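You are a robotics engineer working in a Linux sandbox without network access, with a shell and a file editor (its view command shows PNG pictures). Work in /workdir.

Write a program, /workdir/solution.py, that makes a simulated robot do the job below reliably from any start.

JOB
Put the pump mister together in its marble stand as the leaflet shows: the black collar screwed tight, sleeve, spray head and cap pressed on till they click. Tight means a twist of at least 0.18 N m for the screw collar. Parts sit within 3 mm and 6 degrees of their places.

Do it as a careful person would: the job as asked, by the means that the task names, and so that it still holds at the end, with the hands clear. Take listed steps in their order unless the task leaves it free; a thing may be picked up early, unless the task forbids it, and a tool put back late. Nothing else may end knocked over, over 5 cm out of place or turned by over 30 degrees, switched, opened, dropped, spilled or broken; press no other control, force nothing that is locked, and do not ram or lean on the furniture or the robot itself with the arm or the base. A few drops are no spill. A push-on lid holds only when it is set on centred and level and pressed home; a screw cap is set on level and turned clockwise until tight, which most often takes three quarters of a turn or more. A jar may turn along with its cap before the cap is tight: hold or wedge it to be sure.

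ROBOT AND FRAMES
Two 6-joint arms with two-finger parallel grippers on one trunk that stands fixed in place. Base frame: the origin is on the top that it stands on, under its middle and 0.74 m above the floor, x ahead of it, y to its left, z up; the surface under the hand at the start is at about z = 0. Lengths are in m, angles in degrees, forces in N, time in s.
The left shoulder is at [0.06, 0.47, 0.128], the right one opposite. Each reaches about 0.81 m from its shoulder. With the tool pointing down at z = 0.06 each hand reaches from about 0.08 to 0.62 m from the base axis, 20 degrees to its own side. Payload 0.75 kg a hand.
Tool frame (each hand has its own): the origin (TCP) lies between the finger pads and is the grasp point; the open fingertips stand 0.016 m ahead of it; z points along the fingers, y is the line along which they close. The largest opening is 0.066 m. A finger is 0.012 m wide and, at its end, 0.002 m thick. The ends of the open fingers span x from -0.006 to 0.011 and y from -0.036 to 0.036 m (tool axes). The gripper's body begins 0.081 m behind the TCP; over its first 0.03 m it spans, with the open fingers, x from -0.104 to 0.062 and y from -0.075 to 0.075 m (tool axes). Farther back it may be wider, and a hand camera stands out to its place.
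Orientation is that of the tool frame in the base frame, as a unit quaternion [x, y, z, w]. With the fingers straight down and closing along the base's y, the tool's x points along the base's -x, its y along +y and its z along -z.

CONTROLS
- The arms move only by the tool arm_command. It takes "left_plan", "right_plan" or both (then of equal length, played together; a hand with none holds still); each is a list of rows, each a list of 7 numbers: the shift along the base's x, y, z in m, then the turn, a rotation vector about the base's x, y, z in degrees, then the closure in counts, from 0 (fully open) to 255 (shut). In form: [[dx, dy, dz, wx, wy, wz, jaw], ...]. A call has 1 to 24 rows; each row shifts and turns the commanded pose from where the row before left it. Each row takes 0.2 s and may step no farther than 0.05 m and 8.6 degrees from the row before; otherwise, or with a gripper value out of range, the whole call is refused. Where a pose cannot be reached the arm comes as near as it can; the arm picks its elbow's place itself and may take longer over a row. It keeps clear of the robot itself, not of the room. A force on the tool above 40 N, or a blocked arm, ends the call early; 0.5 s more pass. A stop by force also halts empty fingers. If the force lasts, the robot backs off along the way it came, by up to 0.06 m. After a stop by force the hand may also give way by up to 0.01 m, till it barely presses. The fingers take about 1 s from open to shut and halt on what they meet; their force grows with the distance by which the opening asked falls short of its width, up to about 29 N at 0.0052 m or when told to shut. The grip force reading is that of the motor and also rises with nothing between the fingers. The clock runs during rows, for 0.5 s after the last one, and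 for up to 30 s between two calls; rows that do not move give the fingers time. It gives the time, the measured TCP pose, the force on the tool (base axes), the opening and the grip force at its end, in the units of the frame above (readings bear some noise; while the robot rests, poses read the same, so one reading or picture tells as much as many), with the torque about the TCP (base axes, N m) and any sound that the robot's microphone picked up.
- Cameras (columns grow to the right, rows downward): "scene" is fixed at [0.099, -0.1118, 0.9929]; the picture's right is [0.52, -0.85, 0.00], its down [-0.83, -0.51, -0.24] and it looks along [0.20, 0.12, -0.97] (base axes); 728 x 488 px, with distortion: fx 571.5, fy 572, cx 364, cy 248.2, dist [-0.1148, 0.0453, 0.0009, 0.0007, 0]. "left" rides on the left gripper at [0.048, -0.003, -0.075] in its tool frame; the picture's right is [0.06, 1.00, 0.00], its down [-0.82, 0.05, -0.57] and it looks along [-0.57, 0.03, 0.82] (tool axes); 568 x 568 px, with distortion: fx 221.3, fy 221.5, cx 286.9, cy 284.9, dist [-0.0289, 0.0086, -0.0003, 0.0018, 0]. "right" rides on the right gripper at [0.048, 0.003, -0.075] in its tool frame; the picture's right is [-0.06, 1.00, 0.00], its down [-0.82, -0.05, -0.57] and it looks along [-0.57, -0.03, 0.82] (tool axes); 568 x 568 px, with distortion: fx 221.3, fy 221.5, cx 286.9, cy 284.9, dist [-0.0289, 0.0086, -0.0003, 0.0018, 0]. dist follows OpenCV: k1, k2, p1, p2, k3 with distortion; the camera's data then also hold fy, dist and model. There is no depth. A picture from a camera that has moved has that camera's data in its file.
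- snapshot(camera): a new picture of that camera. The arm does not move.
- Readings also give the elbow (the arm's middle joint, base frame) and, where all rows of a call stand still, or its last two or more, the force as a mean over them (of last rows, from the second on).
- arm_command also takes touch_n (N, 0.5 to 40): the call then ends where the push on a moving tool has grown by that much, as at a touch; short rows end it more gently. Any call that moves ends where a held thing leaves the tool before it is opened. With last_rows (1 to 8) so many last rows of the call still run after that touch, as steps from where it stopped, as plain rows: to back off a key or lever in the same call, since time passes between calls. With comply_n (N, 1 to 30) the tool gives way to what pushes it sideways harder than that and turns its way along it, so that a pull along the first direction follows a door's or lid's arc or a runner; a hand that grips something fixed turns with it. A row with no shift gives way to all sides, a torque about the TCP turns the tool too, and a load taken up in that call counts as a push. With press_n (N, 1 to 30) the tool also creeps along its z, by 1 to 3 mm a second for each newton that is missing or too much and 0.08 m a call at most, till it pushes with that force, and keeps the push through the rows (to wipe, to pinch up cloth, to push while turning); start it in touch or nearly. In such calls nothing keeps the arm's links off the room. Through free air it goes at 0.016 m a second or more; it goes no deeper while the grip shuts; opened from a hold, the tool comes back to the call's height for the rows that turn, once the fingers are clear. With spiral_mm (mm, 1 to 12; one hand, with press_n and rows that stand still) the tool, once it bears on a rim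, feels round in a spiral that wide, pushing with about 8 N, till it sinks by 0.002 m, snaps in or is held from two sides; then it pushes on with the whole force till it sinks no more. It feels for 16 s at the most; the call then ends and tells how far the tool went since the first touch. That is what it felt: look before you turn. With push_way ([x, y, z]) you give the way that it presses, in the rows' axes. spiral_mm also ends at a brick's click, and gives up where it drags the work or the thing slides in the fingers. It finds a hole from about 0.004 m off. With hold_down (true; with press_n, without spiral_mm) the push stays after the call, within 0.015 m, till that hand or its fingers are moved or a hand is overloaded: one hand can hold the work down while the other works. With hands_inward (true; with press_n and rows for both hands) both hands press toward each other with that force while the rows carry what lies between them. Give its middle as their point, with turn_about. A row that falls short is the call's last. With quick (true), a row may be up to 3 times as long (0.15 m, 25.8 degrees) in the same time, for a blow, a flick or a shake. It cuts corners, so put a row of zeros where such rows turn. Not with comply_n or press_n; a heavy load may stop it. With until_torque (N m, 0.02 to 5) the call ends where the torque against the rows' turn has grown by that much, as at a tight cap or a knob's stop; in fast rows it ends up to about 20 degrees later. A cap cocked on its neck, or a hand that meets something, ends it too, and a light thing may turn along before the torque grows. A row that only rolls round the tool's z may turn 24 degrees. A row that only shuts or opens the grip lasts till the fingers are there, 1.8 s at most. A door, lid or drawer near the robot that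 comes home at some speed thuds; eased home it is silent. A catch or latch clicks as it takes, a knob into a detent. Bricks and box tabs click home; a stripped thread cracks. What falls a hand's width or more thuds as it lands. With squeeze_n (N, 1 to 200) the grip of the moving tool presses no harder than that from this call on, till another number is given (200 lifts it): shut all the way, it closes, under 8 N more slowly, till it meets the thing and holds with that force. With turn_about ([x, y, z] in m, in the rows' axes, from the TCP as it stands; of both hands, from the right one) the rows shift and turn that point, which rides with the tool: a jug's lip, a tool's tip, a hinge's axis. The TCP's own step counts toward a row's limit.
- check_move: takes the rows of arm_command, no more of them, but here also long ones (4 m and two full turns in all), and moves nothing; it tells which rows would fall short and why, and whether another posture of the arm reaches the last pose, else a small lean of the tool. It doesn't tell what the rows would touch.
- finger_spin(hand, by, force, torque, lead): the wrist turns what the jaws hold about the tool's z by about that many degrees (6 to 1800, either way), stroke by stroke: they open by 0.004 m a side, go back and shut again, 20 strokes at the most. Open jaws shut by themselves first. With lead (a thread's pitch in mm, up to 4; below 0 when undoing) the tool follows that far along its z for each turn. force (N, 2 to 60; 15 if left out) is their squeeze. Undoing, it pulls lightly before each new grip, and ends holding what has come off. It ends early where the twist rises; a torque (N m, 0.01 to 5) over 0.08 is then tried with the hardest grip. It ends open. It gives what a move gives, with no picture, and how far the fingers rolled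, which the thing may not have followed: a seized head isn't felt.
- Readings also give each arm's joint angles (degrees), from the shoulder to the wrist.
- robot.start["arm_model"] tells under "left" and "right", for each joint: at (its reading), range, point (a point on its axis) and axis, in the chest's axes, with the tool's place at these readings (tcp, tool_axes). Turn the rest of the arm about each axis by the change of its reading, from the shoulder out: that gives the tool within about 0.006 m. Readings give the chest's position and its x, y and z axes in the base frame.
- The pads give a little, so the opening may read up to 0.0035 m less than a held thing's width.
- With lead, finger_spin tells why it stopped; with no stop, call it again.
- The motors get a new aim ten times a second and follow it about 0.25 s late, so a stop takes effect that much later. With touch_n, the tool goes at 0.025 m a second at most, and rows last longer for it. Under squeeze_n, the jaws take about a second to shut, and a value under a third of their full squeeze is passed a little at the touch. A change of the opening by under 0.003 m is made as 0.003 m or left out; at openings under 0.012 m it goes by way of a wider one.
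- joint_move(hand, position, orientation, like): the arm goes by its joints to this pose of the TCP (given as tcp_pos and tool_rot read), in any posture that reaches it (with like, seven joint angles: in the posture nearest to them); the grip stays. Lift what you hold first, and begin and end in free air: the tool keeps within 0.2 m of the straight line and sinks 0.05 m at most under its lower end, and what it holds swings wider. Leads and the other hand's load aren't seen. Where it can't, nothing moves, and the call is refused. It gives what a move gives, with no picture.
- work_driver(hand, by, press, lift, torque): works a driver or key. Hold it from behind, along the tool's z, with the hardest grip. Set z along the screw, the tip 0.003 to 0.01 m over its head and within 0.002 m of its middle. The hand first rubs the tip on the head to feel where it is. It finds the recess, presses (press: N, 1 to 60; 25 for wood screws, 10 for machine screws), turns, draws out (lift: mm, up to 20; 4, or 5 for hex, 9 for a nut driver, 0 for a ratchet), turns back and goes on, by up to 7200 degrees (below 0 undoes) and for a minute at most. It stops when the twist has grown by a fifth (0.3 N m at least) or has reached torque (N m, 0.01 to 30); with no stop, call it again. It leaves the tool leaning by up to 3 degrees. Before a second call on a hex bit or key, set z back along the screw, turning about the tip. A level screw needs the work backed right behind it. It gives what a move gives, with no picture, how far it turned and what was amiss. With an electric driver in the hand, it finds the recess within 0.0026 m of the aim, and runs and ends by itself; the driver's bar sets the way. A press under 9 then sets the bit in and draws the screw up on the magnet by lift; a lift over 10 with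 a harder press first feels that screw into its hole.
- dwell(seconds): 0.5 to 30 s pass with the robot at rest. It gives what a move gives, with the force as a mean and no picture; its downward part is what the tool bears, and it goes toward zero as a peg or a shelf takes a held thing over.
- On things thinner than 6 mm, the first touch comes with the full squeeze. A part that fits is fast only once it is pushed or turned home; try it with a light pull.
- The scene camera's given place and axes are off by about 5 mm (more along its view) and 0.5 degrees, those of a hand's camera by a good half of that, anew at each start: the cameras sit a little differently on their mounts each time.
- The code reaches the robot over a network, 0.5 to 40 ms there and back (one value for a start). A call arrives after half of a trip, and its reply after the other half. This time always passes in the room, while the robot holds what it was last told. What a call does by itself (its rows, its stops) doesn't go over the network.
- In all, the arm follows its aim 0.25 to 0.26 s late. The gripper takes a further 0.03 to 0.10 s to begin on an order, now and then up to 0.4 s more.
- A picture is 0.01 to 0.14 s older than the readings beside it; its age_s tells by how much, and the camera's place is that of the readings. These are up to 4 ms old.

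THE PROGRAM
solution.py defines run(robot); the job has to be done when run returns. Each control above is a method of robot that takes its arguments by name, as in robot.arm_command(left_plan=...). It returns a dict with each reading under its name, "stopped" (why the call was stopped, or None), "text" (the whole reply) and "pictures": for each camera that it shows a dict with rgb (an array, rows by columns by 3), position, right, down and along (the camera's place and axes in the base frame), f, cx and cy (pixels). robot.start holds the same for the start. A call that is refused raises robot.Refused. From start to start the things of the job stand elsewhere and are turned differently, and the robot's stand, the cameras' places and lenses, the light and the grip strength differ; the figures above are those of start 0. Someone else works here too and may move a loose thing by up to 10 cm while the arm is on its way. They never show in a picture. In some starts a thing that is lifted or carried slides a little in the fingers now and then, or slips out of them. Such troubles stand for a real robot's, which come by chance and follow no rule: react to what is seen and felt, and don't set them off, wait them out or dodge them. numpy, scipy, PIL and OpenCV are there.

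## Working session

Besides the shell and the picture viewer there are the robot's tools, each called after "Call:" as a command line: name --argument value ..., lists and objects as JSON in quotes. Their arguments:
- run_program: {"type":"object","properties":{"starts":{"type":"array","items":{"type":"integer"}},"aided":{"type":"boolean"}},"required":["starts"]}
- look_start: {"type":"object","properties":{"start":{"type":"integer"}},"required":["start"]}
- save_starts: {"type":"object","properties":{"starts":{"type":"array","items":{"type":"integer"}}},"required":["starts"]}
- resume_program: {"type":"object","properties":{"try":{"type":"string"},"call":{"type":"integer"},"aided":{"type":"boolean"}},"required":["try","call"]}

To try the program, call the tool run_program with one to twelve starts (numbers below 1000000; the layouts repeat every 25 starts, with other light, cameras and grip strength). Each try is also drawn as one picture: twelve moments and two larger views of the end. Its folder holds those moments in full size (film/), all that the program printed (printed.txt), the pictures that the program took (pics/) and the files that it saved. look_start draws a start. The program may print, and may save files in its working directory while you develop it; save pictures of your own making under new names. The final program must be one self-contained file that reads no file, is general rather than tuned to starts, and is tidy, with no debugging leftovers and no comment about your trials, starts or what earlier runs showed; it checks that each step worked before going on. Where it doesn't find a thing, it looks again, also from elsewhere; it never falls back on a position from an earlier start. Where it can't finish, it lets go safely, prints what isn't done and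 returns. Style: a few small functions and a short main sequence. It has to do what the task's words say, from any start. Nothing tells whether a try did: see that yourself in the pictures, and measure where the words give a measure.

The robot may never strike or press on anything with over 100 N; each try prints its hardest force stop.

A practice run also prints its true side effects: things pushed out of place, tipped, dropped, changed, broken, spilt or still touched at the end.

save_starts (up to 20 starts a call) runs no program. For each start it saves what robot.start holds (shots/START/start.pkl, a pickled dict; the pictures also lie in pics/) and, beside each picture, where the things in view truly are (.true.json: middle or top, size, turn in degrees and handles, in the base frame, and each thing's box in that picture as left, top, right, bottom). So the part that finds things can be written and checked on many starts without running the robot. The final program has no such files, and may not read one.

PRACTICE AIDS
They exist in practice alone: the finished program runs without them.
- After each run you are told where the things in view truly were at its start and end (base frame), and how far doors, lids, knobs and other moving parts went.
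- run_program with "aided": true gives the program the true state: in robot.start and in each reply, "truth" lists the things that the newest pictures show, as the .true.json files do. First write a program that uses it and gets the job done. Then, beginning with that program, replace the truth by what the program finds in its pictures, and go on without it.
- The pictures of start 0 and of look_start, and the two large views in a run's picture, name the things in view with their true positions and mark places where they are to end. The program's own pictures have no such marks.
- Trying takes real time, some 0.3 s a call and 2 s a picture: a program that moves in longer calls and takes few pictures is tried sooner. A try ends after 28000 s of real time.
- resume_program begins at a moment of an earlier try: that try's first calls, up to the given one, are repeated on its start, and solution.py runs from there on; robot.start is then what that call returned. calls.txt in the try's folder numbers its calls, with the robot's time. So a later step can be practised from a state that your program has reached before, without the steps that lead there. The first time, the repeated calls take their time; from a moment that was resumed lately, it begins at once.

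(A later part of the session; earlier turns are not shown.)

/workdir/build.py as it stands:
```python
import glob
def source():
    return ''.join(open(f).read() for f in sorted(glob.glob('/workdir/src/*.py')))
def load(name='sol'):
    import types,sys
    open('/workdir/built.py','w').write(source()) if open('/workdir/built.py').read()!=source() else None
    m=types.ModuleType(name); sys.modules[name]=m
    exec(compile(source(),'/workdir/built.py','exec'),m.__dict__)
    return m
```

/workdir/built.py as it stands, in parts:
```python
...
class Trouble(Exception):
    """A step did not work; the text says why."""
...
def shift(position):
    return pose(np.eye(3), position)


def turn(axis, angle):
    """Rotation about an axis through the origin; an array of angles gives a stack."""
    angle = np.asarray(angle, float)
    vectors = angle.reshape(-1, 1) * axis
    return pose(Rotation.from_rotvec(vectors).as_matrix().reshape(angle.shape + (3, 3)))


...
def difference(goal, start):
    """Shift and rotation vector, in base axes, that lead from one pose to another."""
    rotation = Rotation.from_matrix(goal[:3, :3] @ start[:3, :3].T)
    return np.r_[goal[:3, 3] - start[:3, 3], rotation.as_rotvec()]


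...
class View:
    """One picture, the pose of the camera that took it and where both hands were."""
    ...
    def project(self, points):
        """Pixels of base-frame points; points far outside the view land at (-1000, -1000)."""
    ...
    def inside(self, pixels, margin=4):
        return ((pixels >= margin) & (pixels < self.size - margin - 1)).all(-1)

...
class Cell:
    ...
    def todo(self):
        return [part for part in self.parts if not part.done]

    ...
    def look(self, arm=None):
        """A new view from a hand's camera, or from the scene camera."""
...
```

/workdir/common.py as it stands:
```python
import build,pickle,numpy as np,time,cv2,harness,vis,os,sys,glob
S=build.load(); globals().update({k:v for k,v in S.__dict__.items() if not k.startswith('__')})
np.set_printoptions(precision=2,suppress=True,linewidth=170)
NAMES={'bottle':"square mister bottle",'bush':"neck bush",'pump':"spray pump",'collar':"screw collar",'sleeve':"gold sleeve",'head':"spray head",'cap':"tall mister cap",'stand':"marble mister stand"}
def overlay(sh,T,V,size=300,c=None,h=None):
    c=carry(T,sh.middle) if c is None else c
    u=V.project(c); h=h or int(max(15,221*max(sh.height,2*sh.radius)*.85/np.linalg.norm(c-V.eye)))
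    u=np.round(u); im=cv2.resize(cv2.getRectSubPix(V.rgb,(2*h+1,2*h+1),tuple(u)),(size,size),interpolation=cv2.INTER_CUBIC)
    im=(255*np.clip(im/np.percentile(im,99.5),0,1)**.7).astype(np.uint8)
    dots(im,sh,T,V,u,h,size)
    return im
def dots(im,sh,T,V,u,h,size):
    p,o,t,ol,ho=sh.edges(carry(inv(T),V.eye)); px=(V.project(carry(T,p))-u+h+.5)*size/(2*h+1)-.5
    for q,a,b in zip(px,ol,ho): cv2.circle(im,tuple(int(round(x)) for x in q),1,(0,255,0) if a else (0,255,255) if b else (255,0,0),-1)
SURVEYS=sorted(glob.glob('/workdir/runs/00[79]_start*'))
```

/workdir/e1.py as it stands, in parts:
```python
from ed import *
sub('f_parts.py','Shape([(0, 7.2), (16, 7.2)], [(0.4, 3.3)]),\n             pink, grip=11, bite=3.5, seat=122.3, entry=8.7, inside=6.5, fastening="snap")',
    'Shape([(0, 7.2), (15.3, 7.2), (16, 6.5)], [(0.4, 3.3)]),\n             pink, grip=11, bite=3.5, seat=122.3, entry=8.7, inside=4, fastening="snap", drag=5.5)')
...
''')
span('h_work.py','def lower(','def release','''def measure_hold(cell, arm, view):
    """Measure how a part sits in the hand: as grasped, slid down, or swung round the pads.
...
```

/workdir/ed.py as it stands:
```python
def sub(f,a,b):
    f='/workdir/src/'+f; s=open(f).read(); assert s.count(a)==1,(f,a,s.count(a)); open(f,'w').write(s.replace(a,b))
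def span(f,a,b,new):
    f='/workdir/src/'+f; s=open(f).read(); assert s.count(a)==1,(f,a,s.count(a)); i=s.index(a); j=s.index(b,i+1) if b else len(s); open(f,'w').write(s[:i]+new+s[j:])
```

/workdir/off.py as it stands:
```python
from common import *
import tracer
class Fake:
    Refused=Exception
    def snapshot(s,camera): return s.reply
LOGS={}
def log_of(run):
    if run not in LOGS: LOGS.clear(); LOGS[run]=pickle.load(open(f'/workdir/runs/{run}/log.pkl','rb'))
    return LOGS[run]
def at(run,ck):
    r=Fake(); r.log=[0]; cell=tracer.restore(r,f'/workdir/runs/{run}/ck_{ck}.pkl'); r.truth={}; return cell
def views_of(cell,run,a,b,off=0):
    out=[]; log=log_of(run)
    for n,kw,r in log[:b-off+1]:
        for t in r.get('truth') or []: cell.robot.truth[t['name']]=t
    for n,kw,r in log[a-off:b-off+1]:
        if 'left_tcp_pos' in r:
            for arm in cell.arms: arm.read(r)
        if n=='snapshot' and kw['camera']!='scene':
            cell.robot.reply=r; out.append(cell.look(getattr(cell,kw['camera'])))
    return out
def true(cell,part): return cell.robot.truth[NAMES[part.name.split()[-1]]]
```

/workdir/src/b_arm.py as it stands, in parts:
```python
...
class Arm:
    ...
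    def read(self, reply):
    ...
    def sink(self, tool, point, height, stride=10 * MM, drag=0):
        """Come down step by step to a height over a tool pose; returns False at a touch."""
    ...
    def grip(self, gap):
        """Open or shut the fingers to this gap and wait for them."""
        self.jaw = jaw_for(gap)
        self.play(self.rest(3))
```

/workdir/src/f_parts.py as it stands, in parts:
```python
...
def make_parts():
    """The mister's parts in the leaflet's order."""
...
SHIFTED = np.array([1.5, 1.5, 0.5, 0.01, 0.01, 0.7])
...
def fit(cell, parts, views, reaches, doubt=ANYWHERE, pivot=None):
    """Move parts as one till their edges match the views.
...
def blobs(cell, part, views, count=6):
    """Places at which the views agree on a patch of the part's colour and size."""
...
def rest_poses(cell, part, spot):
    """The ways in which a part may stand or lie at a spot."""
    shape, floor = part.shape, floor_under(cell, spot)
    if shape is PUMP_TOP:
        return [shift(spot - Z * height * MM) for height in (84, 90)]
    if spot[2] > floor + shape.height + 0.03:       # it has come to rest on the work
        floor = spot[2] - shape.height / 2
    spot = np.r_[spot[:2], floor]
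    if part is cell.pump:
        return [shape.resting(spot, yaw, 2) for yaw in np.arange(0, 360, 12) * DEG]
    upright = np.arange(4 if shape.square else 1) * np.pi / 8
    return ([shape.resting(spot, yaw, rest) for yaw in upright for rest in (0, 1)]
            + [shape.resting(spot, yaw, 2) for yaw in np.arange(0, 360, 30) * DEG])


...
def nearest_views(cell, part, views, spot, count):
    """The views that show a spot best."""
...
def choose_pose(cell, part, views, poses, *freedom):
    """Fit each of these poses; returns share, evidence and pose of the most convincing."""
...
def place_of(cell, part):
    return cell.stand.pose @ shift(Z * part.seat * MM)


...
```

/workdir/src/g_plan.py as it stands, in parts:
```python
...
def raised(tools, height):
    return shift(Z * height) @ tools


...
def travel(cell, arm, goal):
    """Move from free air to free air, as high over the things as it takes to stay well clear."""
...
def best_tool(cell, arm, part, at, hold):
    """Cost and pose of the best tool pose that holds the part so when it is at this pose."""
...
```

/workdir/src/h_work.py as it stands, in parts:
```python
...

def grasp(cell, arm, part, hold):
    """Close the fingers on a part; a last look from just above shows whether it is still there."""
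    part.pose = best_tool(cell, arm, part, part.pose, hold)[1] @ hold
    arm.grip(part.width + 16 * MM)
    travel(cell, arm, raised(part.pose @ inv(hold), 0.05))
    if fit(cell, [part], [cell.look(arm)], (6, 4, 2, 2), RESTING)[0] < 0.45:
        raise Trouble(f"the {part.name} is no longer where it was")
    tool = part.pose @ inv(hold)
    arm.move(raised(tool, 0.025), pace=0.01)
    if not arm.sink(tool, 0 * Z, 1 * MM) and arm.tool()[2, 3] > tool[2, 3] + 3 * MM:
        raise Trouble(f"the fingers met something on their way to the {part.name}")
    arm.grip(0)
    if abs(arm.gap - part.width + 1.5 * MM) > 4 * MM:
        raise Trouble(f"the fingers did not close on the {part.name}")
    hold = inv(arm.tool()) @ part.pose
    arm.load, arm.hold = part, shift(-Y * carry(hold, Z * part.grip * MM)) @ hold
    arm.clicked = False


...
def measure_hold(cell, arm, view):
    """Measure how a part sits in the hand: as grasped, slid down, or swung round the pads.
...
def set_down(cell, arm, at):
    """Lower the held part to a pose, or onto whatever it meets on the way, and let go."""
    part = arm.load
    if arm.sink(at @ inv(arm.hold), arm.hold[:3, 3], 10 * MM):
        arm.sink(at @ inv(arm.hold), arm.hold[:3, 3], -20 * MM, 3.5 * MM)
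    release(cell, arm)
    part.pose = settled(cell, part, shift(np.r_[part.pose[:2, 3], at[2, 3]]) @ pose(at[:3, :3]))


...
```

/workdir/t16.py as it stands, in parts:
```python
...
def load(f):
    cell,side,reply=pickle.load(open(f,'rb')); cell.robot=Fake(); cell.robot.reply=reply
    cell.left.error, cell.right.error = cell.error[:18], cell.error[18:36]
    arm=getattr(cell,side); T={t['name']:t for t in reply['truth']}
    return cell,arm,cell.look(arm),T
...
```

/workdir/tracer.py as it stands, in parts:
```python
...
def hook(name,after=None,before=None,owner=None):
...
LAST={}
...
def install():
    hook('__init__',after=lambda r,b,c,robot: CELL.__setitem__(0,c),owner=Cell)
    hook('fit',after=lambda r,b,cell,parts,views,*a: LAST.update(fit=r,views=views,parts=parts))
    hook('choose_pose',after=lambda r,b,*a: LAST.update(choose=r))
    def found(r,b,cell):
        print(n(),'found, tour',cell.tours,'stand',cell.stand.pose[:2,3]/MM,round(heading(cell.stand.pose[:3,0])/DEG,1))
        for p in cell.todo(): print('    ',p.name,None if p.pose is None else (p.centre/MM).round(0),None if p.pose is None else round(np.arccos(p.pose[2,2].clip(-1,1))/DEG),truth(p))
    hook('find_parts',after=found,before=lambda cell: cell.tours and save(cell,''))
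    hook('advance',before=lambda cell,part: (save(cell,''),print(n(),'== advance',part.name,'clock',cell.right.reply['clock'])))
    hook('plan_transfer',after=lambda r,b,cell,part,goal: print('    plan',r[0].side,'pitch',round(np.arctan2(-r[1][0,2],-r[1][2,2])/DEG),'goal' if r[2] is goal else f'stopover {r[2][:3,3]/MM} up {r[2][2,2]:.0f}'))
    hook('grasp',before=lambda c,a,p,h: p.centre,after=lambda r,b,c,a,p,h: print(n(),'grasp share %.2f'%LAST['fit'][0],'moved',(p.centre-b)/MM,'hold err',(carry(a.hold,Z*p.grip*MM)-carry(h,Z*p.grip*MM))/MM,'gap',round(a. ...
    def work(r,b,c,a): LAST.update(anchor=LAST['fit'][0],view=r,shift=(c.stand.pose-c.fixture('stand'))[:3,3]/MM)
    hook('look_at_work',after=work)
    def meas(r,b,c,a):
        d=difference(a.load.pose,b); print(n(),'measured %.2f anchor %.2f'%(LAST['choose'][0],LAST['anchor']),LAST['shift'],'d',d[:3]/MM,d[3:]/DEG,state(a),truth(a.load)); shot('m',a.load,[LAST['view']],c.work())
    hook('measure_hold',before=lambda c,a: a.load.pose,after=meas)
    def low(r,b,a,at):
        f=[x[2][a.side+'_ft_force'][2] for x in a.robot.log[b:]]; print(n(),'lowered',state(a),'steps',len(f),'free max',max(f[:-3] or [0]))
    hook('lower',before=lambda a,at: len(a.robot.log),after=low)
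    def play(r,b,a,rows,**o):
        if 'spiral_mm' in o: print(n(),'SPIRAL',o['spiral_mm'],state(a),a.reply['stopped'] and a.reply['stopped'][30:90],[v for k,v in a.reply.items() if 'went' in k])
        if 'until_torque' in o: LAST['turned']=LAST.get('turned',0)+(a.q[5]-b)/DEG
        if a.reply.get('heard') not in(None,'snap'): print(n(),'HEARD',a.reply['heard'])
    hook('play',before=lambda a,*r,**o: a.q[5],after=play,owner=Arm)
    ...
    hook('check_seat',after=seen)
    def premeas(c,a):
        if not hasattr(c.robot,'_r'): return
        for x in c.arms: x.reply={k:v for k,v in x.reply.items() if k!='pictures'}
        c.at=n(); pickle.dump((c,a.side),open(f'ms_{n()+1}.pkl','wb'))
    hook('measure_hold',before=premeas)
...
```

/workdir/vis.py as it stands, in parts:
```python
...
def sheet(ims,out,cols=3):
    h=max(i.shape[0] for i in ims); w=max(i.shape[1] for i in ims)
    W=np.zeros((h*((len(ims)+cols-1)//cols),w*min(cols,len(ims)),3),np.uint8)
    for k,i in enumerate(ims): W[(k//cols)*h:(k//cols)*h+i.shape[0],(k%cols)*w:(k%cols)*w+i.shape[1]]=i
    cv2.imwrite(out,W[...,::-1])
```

```bash
cd /workdir; cat > e2.py <<'E'
from ed import *
sub('h_work.py','''    if arm.sink(at @ inv(arm.hold), arm.hold[:3, 3], 10 * MM):
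        arm.sink(at @ inv(arm.hold), arm.hold[:3, 3], -20 * MM, 3.5 * MM)
''','''    for height, stride in ((10, 10), (-20, 3.5)):
        arm.sink(at @ inv(arm.hold), arm.hold[:3, 3], height * MM, stride * MM)
''')
sub('h_work.py','    arm.clicked = False\n','    arm.clicked = part.fast = False\n')
E
python3 e2.py; cat > t23.py <<'E'
from off import *
for run in sorted(glob.glob('runs/030*')+glob.glob('runs/029*')):
    run=run.split('/')[1]; log=log_of(run); line=run[4:].ljust(8)
    for ck in [int(l.split()[0]) for l in open(f'runs/{run}/dev.txt') if '== advance' in l][:13]:
        cell=at(run,ck); p=cell.todo()[0]
        if p.pose is None or p.name in('pump',): continue
        i=next((i for i in range(ck+1,len(log)) if log[i][0]=='snapshot'),None)
        if i is None or i-ck>9: continue
        v=views_of(cell,run,ck+1,i)
        if not v: continue
        P=p.pose; r=[]
        mid=Z*p.shape.height/2
        for F in (np.eye(4),shift(mid)@turn(X,np.pi)@shift(-mid)):
            p.pose=P@F; r.append(fit(cell,[p],v,(6,4,2,2),RESTING))
        tilt=np.degrees(np.arccos(P[2,2].clip(-1,1))); t=true(cell,p)['tilt']
        line+=f' | {p.name[-4:]} {tilt:.0f}/{t} {r[0][0]:.2f} {r[1][0]-r[0][0]:+.2f}'
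    print(line)
E
python3 t23.py
```

```text
start0   | ttle 0/0 0.66 -0.16 | bush 0/0 0.89 -0.67 | llar 0/0 0.91 -0.18 | llar 0/0 0.85 -0.27 | eeve 0/0 0.67 -0.33 | head 0/0 0.76 -0.15 | cap 0/0 0.95 -0.20
start1   | ttle 0/0 0.69 -0.18 | bush 0/0 0.84 -0.57 | bush 0/0 0.91 -0.42 | llar 0/0 0.92 -0.19 | llar 0/0 0.86 -0.25 | eeve 0/0 0.70 -0.44 | head 0/0 0.83 -0.16 | head 0/0 0.72 -0.12 | cap 0/0 0.86 -0.19 | cap 0/0 0.94 -0.23
start11  | ttle 0/0 0.69 -0.17 | bush 0/0 0.96 -0.32 | bush 0/0 0.82 -0.37 | llar 90/90 0.59 +0.09 | llar 0/0 0.84 -0.31 | eeve 0/0 0.65 -0.38 | head 180/180 0.81 -0.07 | head 90/90 0.81 -0.40 | head 90/90 0.82 -0.06 | head 90/90 0.70 -0.00 | head 90/90 0.77 -0.08 | head 90/90 0.71 +0.01
start14  | ttle 17/17 0.62 -0.26 | bush 0/0 0.94 -0.69 | llar 0/0 0.00 +0.00 | llar 0/0 0.86 -0.28 | eeve 0/0 0.68 -0.41 | head 0/0 0.75 -0.10 | cap 0/0 0.88 -0.20
start16  | ttle 0/0 0.67 -0.13 | bush 0/0 0.91 -0.71 | llar 0/0 0.90 -0.16 | llar 0/0 0.83 -0.25 | eeve 0/0 0.69 -0.41 | head 90/90 0.73 +0.01 | cap 0/0 0.87 -0.18
start3   | ttle 90/90 0.66 -0.26 | ttle 90/90 0.68 -0.28 | bush 0/0 0.84 -0.62 | llar 90/90 0.73 +0.06 | llar 0/0 0.91 -0.29 | eeve 0/0 0.75 -0.53 | head 0/0 0.73 -0.16 | cap 0/0 0.92 -0.23
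start1   | ttle 0/0 0.73 -0.21 | bush 0/0 0.92 -0.69 | llar 0/0 0.83 -0.22 | eeve 0/0 0.74 -0.48 | head 0/0 0.74 -0.11 | cap 0/0 0.92 -0.20
start10  | ttle 0/0 0.67 -0.10 | bush 0/0 0.86 -0.61 | llar 0/0 0.89 -0.29 | eeve 0/0 0.70 -0.45 | head 0/0 0.70 -0.17
start11  | ttle 0/0 0.63 -0.08 | bush 0/0 0.83 -0.33 | bush 0/0 0.81 -0.34 | llar 90/90 0.76 +0.01 | llar 0/0 0.84 -0.33 | eeve 0/0 0.63 -0.24 | head 180/180 0.85 -0.14 | head 90/90 0.60 +0.15 | head 90/90 0.62 +0.11 | head 0/0 0.73 -0.16 | cap 0/0 0.93 -0.22
start12  | ttle 90/90 0.63 -0.14 | bush 0/0 0.92 -0.70 | llar 0/1 0.00 +0.00 | llar 0/0 0.87 -0.30 | eeve 0/0 0.78 -0.43 | head 0/0 0.77 -0.18 | cap 0/0 0.88 -0.21
start2   | ttle 0/0 0.64 -0.10 | bush 0/0 0.86 -0.62 | bush 0/0 0.88 -0.63 | llar 0/0 0.93 -0.30 | eeve 0/0 0.62 -0.36 | head 0/0 0.69 -0.16 | cap 0/0 0.88 -0.20
start4   | ttle 90/90 0.64 -0.15 | bush 0/0 0.90 -0.39 | llar 0/0 0.88 -0.31 | llar 0/0 0.89 -0.31 | eeve 0/0 0.68 -0.40 | head 0/0 0.74 -0.12 | cap 0/0 0.96 -0.24
start6   | ttle 0/0 0.71 -0.14 | bush 0/0 0.88 -0.42 | llar 0/0 0.88 -0.26 | eeve 0/0 0.72 -0.40 | head 0/0 0.81 -0.19 | cap 0/0 0.95 -0.15
start7   | ttle 90/90 0.80 -0.33 | ttle 90/90 0.63 -0.12 | bush 0/0 0.91 -0.70 | llar 90/90 0.83 +0.04 | llar 0/0 0.87 -0.30 | eeve 0/0 0.67 -0.33 | head 0/0 0.74 -0.12 | cap 0/0 0.73 -0.19
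start8   | ttle 90/90 0.52 -0.13
start9   | ttle 0/0 0.69 -0.20 | bush 0/0 0.81 -0.52 | llar 90/90 0.71 +0.22 | llar 90/90 0.29 +0.02 | llar 90/90 0.49 +0.04 | llar 0/180 0.50 +0.26 | llar 180/180 0.35 -0.03 | llar 180/180 0.55 -0.07 | llar 90/90 0.72 -0.12 | llar 0/0 0.90 -0.29 | eeve 0/0 0.74 -0.40 | head 0/0 0.73 -0.12
```

```bash
cd /workdir; cat > e3.py <<'E'
from ed import *
span('h_work.py','def grasp(','    tool = part.pose @ inv(hold)','''def look_again(cell, part, view):
    """Make sure from close by that a part is still where it was found, and the same way up."""
    middle = shift(Z * part.shape.height / 2)
    flipped = part.pose @ middle @ turn(X, np.pi) @ inv(middle)
    share = fit(cell, [part], [view], (6, 4, 2, 2), RESTING)[0]
    measured, part.pose = part.pose, flipped
    if abs(flipped[2, 2]) > 0.7 and fit(cell, [part], [view], (6, 4, 2, 2), RESTING)[0] > max(share + 0.1, 0.6):
        raise Trouble(f"the {part.name} is the other way up")
    part.pose = measured
    if share < 0.45:
        raise Trouble(f"the {part.name} is no longer where it was")


def grasp(cell, arm, part, hold):
    """Close the fingers on a part so that they hold it in this way."""
    part.pose = best_tool(cell, arm, part, part.pose, hold)[1] @ hold
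    arm.grip(part.width + 16 * MM)
    travel(cell, arm, raised(part.pose @ inv(hold), 0.05))
    look_again(cell, part, cell.look(arm))
''')
E
python3 e3.py; ls runs/030_start10/*.pkl; cat > t24.py <<'E'
from off import *
run='030_start10'; log=log_of(run)
cks=sorted(int(f.split('_')[-1][:-4]) for f in glob.glob(f'runs/{run}/ck_*.pkl')); ck=[c for c in cks if 284<c<336][0]
cell=at(run,ck); views=views_of(cell,run,ck+1,336); p=cell.todo()[0]; p.pose=None
print(len(views),true(cell,p))
for spot in blobs(cell,p,views):
    near=nearest_views(cell,p,views,spot,4); t=time.time(); r=choose_pose(cell,p,near,rest_poses(cell,p,spot)); print(spot/MM,r[:2],None if r[2] is None else (p.centre/MM,np.degrees(np.arccos(r[2][2,2]))),time.time()-t)
p.pose=place_of(cell,p); near=nearest_views(cell,p,views,p.centre,4)
vis.sheet([overlay(p.shape,p.pose,v,380,None,40) for v in near],'v/a.png',4)
E
python3 t24.py
```

```text
runs/030_start10/ck_149.pkl
runs/030_start10/ck_206.pkl
runs/030_start10/ck_252.pkl
runs/030_start10/ck_289.pkl
runs/030_start10/ck_336.pkl
runs/030_start10/ck_338.pkl
runs/030_start10/ck_36.pkl
runs/030_start10/ck_385.pkl
runs/030_start10/ck_387.pkl
runs/030_start10/ck_434.pkl
runs/030_start10/ck_436.pkl
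runs/030_start10/ck_483.pkl
runs/030_start10/ck_485.pkl
runs/030_start10/ck_532.pkl
runs/030_start10/ck_534.pkl
runs/030_start10/ck_581.pkl
runs/030_start10/ck_583.pkl
runs/030_start10/ck_630.pkl
runs/030_start10/ck_69.pkl
runs/030_start10/ck_97.pkl
runs/030_start10/log.pkl
runs/030_start10/ms_112.pkl
runs/030_start10/ms_164.pkl
runs/030_start10/ms_224.pkl
runs/030_start10/ms_268.pkl
runs/030_start10/ms_53.pkl
runs/030_start10/ms_87.pkl
22 {'name': 'spray head', 'centre': [0.336, -0.062, 0.148], 'size': [0.015, 0.015, 0.016], 'yaw': 147.0, 'tilt': 50, 'foot_top_z': [0.135, 0.162]}
[339.33 -64.9  151.  ] (np.float64(0.5161265322616496), np.float64(5.312460622442501)) (array([340.21, -64.99, 151.29]), np.float64(61.283431606849234)) 1.1584362983703613
[ 125. -425.   19.] (np.float64(0.01949296964085789), np.float64(-32.466268189938624)) (array([ 125.81, -425.28,    7.47]), np.float64(88.99677650893634)) 1.1918315887451172
```

View /workdir/v/a.png

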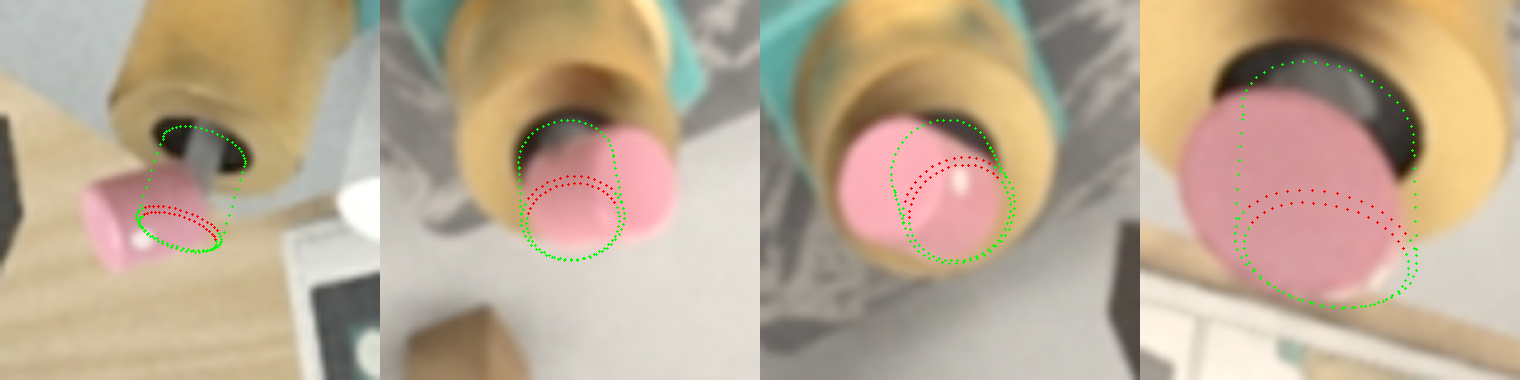

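```bash
cd /workdir; cat > t25.py <<'E'
from common import *
import json
best=[]
for run in ('030_start1','030_start4','030_start6','030_start7'):
    log=pickle.load(open(f'runs/{run}/log.pkl','rb'))
    L=[t for t in log[0][2]['truth'] if 'leaflet' in t['name']][0]
    for i,(n,kw,r) in enumerate(log):
        if n=='snapshot' and kw['camera']!='scene':
            v=View(r['pictures'][kw['camera']]); c=np.array(L['centre']); u=v.project(c)
            if v.inside(u,120): best.append((norm(c-v.eye),run,i,r['pictures'][kw['camera']]['rgb'],v))
print(L); best.sort(key=lambda b:b[0]); print([b[:3] for b in best[:6]])
ims=[]
for d,run,i,rgb,v in best[:2]:
    a=np.linspace(.2,-.2,1200); b=np.linspace(.16,-.16,900)
    up=np.array([np.sin(35*DEG),0,np.cos(35*DEG)])
    g=np.array(L['centre'])+a[None,:,None]*Y+b[:,None,None]*up
    ims.append(cv2.remap(rgb,*v.project(g).astype(np.float32).transpose(2,0,1),cv2.INTER_CUBIC))
vis.sheet(ims,'v/a.png',1)
E
python3 t25.py; ls v | head -50
```

```text
{'name': 'mister leaflet', 'centre': [0.61, -0.06, 0.133], 'size': [0.42, 0.193, 0.265], 'yaw': -90.0, 'tilt': 0, 'foot_top_z': [0.0, 0.265]}
[(np.float64(0.2783192591251996), '030_start1', 72), (np.float64(0.31459810870378735), '030_start7', 126), (np.float64(0.31579255849370486), '030_start4', 103), (np.float64(0.31691404197352946), '030_start1', 107), (np.float64(0.3237051899491264), '030_start6', 112), (np.float64(0.32550777256465013), '030_start4', 238)]
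008_start0.png
008_start11.png
a.png
b.png
scenes0.png
scenes1.png
scenes2.png
scenes3.png
scenes4.png
```

View /workdir/v/a.png

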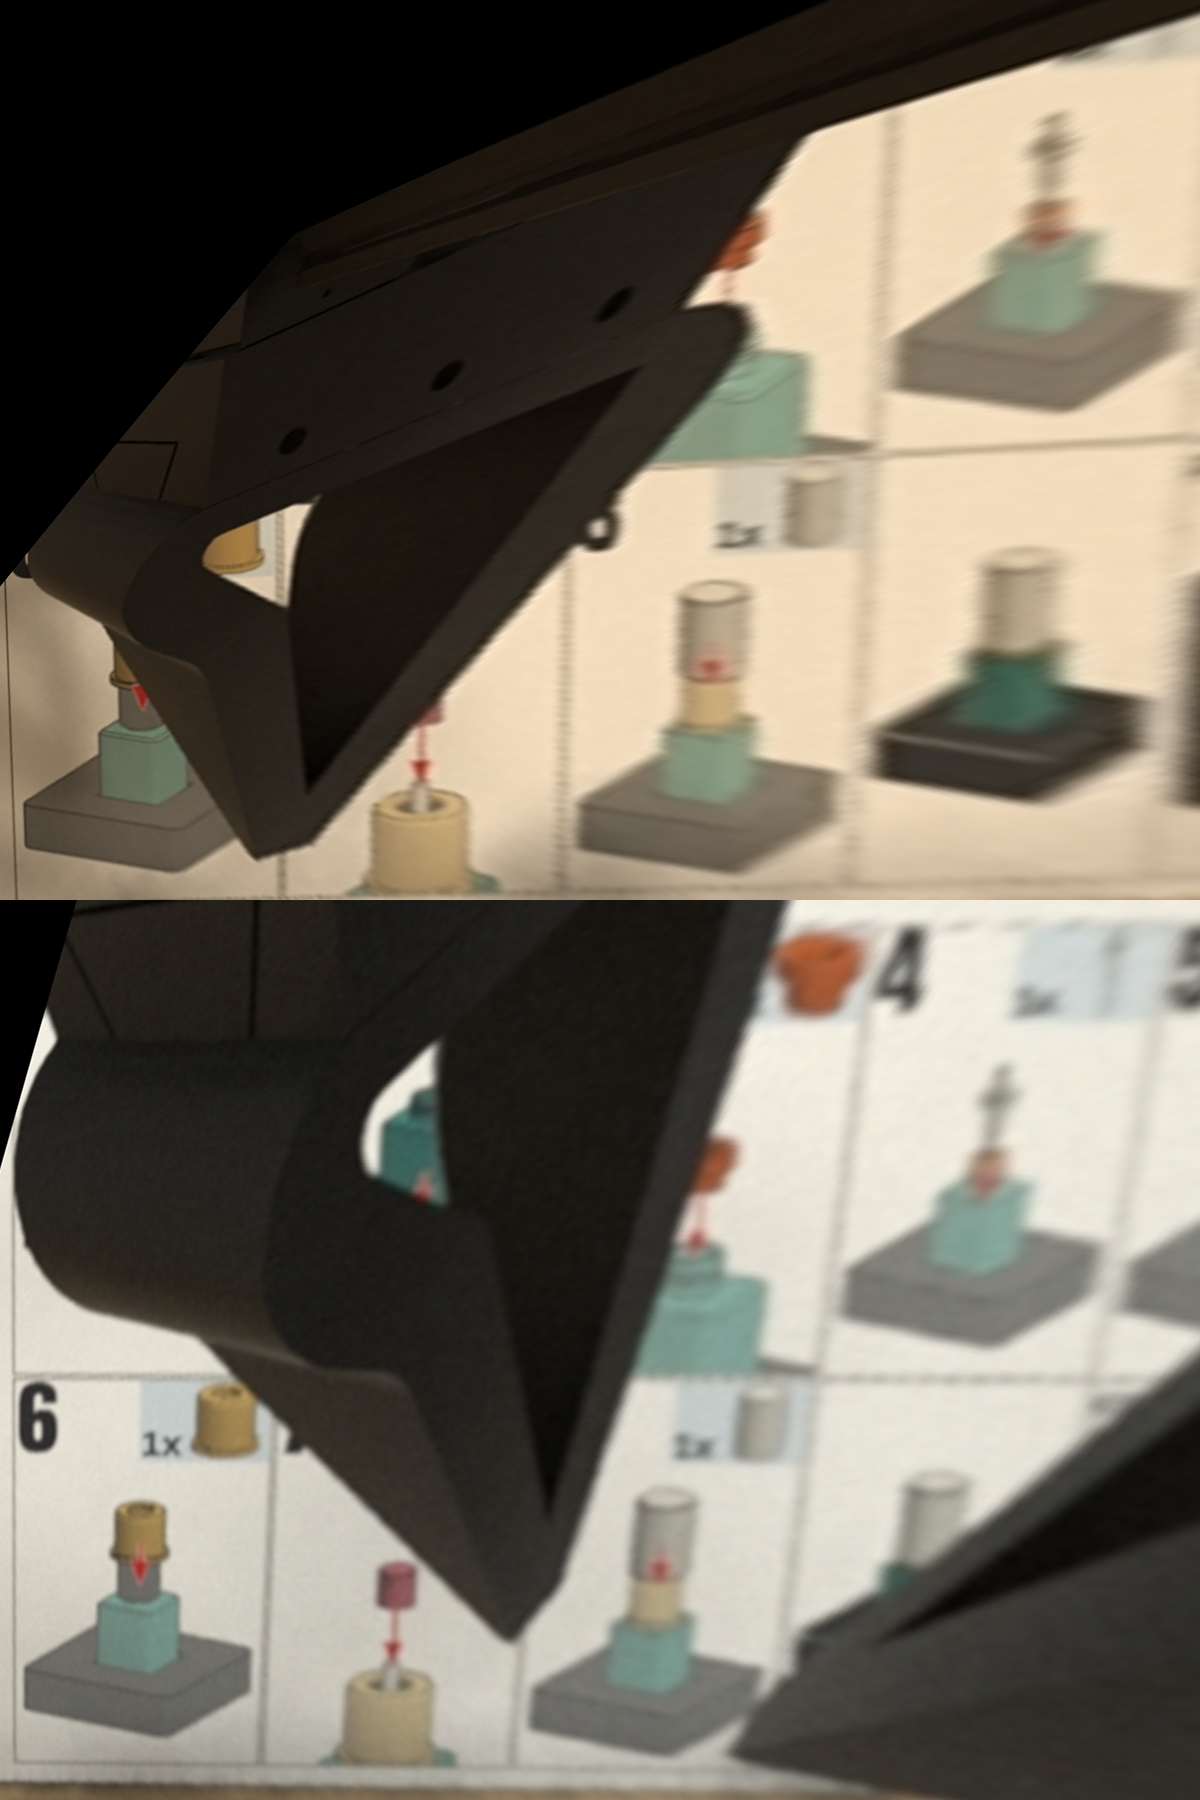

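```bash
cd /workdir; cat > e4.py <<'E'
from ed import *
sub('f_parts.py','''    if spot[2] > floor + shape.height + 0.03:       # it has come to rest on the work
        floor = spot[2] - shape.height / 2
''','''    if spot[2] > floor + shape.height + 0.03:       # it is caught on the work
        return [shift(spot) @ turn(Z, yaw) @ turn(Y, tilt) @ shift(-shape.middle)
                for tilt in np.arange(0, 181, 45) * DEG for yaw in np.arange(0, 360, 45) * DEG]
''')
s=open('tracer.py').read()
s=s.replace("def meas(r,b,c,a):","def meas(r,b,c,a,view):").replace("[LAST['view']],c.work())","[view],c.work())").replace("before=lambda c,a: a.load.pose,after=meas","before=lambda c,a,v: a.load.pose,after=meas")
s=s.replace("print(n(),'measured %.2f anchor %.2f'%(LAST['choose'][0],LAST['anchor']),LAST['shift'],","print(n(),'measured %.2f anchor %.2f'%(max(LAST['passes']),LAST.get('anchor',0)),np.array(LAST['passes']),LAST.get('shift'),")
s=s.replace("hook('choose_pose',after=lambda r,b,*a: LAST.update(choose=r))","hook('choose_pose',after=lambda r,b,*a: (LAST.update(choose=r),LAST.setdefault('passes',[]).append(r[0])))")
s=s.replace("""    def premeas(c,a):
""","""    def premeas(c,a,view):
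        LAST['passes']=[]
""").replace("pickle.dump((c,a.side),open(f'ms_{n()+1}.pkl','wb'))","pickle.dump((c,a.side),open(f'ms_{n()}.pkl','wb'))")
s=s.replace("    hook('grasp',","    hook('look_again',before=lambda c,p,v: LAST.update(fits=[]),after=lambda r,b,*a: LAST.update(fit=LAST['fits'][0]))\n    hook('fit',after=lambda r,b,*a: LAST.setdefault('fits',[]).append(r))\n    hook('grasp',")
open('tracer.py','w').write(s)
E
python3 e4.py; python3 t24.py; cat > t26.py <<'E'
from t16 import *
import tracer
for f in sorted(glob.glob('ms/*.pkl'),key=lambda f:load(f)[1].load.name):
    if '029_start11' in f and int(f[:-4].split('_')[-1])>380: continue
    cell,arm,view,T=load(f); part=arm.load; part.shape=[p.shape for p in make_parts() if p.name==part.name][0]
    fit(cell,cell.work(),[view],(8,6,4,3,2),SHIFTED); held=part.pose; P=[]; cp=S.choose_pose
    def spy(*a): r=cp(*a); P.append(r[0]); return r
    S.choose_pose=spy; t=time.time()
    try: ok=measure_hold(cell,arm,view)
    except Trouble as e: ok=str(e)
    S.choose_pose=cp; d=difference(part.pose,held)
    if len(P)>1: print(f[3:-4].ljust(18),part.name[-6:].ljust(6),np.array(P),ok,d[:3]/MM,d[3:]/DEG,'%.1fs'%(time.time()-t))
E
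ls ms | grep start8; python3 t26.py
```

```text
22 {'name': 'spray head', 'centre': [0.336, -0.062, 0.148], 'size': [0.015, 0.015, 0.016], 'yaw': 147.0, 'tilt': 50, 'foot_top_z': [0.135, 0.162]}
[339.33 -64.9  151.  ] (np.float64(0.6811039058842396), np.float64(43.36963831038889)) (array([340.5 , -65.24, 149.31]), np.float64(47.28348818070158)) 2.8997802734375
[ 125. -425.   19.] (np.float64(0.01949296964085789), np.float64(-32.466268189938624)) (array([ 125.81, -425.28,    7.47]), np.float64(88.99677650893634)) 1.138662338256836
030_start8_54.pkl
029_start0_53      bottle [0.46 0.6 ] True [-0.67 -1.56 -5.34] [-1.32 -0.18 -0.13] 0.6s
029_start1_52      bottle [0.62 0.59] True [-1.8   1.27  0.48] [ 0.27  0.13 -0.35] 0.6s
030_start9_60      bottle [0.61 0.54] True [-1.37 -1.    1.03] [-0.45 -0.05 -0.28] 0.6s
030_start8_54      bottle [0.24 0.22 0.55] the bottle has swung round in the hand [77.18 -0.94 36.11] [ -0.95 -73.76  -0.01] 1.7s
030_start7_79      bottle [0.64 0.67] True [-2.21  0.26  0.98] [-0.31  0.02  0.1 ] 0.7s
030_start2_55      bottle [0.46 0.77] True [ 0.5  -1.94 -9.69] [-1.01 -0.04  0.18] 0.6s
029_start11_50     bottle [0.61 0.47] True [ 0.39 -0.42  1.25] [-0.57 -0.16 -0.17] 0.6s
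030_start11_52     bottle [0.65 0.43] True [-0.05 -0.56  1.71] [-0.9  -0.04  0.05] 0.6s
030_start6_54      bottle [0.65 0.49] True [-0.04  0.12  1.43] [0.78 0.03 0.02] 0.6s
030_start1_53      bottle [0.62 0.54] True [-1.39 -0.28  0.41] [-0.41 -0.11 -0.37] 0.7s
030_start2_359     cap    [0.64 0.64] True [ 0.76 -0.5   0.19] [-0.78 -0.53 -0.08] 0.4s
030_start9_306     collar [0.45 0.42 0.5 ] True [ 0.31 -0.14  1.1 ] [ 1.21 -1.03 -0.  ] 1.2s
030_start9_289     collar [0.45 0.39 0.46] True [-0.43 -0.41  0.75] [-0.16  0.16  0.01] 1.1s
030_start1_169     collar [0.65 0.7 ] True [-1.23  0.19  0.5 ] [-0.78  0.47  0.  ] 0.4s
030_start9_271     collar [0.46 0.45 0.54] True [-0.54  0.66  1.38] [ 1.22 -1.02  0.01] 1.2s
030_start2_148     k bush [0.58 0.35 0.75] True [-0.86 -0.08 -0.01] [-0.8   0.69 -0.03] 1.1s
030_start7_112     k bush [0.56 0.31 0.71] True [-0.48 -0.66  0.46] [-0.46 -0.26  0.02] 1.1s
030_start9_117     pump   [0.46 0.39 0.38] True [ 1.35 -2.97  0.01] [-1.57 -0.85  0.06] 1.9s
029_start3_139     pump   [0.44 0.44 0.37] True [ 0.87  0.02 -0.46] [ 0.24  0.01 -0.13] 1.9s
029_start14_111    pump   [0.44 0.46 0.  ] True [-1.18  5.69 -1.74] [ 2.88  0.77 -0.29] 1.9s
030_start10_112    pump   [0.52 0.4  0.49] True [ 2.11 -1.8   0.14] [-0.83 -0.56 -0.08] 2.0s
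030_start2_172     pump   [0.5  0.42 0.5 ] True [ 1.42 -1.03  0.13] [-0.13 -0.42 -0.3 ] 2.0s
030_start11_175    pump   [0.53 0.44 0.53] True [ 0.55 -2.09  0.14] [-0.72 -0.41  0.01] 2.0s
030_start6_123     pump   [0.59 0.54] True [ 0.98 -2.91  0.78] [-1.19 -0.72 -0.01] 0.6s
029_start1_138     pump   [0.43 0.44 0.  ] True [ 2.02 -2.69 -0.27] [-1.59 -1.05 -0.13] 1.9s
029_start16_111    pump   [0.49 0.37 0.48] True [ 1.23 -1.05  0.78] [-0.43 -0.41 -0.15] 2.0s
029_start0_116     pump   [0.45 0.41 0.49] True [ 0.32 -2.22  0.17] [-1.15 -0.73 -0.04] 1.9s
030_start12_118    pump   [0.48 0.38 0.49] True [ 0.56 -2.65  0.1 ] [-0.84 -0.69 -0.16] 1.9s
030_start4_113     pump   [0.55 0.49 0.56] True [-0.31 -1.12  0.04] [-0.78 -0.1   0.33] 1.9s
030_start1_117     pump   [0.48 0.48 0.59] True [ 0.31 -0.45  0.53] [-0.    0.13  0.11] 1.9s
030_start7_139     pump   [0.45 0.32 0.45] True [-0.38 -1.61 -0.12] [ 0.   -0.19 -0.16] 1.9s
029_start11_137    pump   [0.52 0.42 0.64] True [ 0.75 -0.08 -0.62] [ 0.07  0.18 -0.16] 2.0s
029_start3_267     sleeve [0.6  0.61] True [1.93 0.55 0.76] [ 0.02 -0.06  0.02] 0.4s
029_start11_269    sleeve [0.63 0.62] True [ 0.73 -0.91  1.18] [-0.08  0.09  0.  ] 0.4s
029_start16_270    sleeve [0.6  0.58] True [-0.28 -0.36  0.85] [-0.05  0.13 -0.  ] 0.4s
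029_start16_320    y head [0.55 0.58 0.64] True [ 0.71  0.38 -1.23] [-0.31 -0.47  0.03] 1.1s
029_start3_313     y head [0.64 0.6 ] True [ 1.19 -0.74  0.6 ] [-0.7   0.41  0.02] 0.3s
```

```bash
cd /workdir; python3 -c "import tracer" && cp -r src old/src_031 && cat solution.py
```

```text
import sys; sys.path.insert(0,'/workdir')
import tracer
def run(robot): tracer.go(robot)
```

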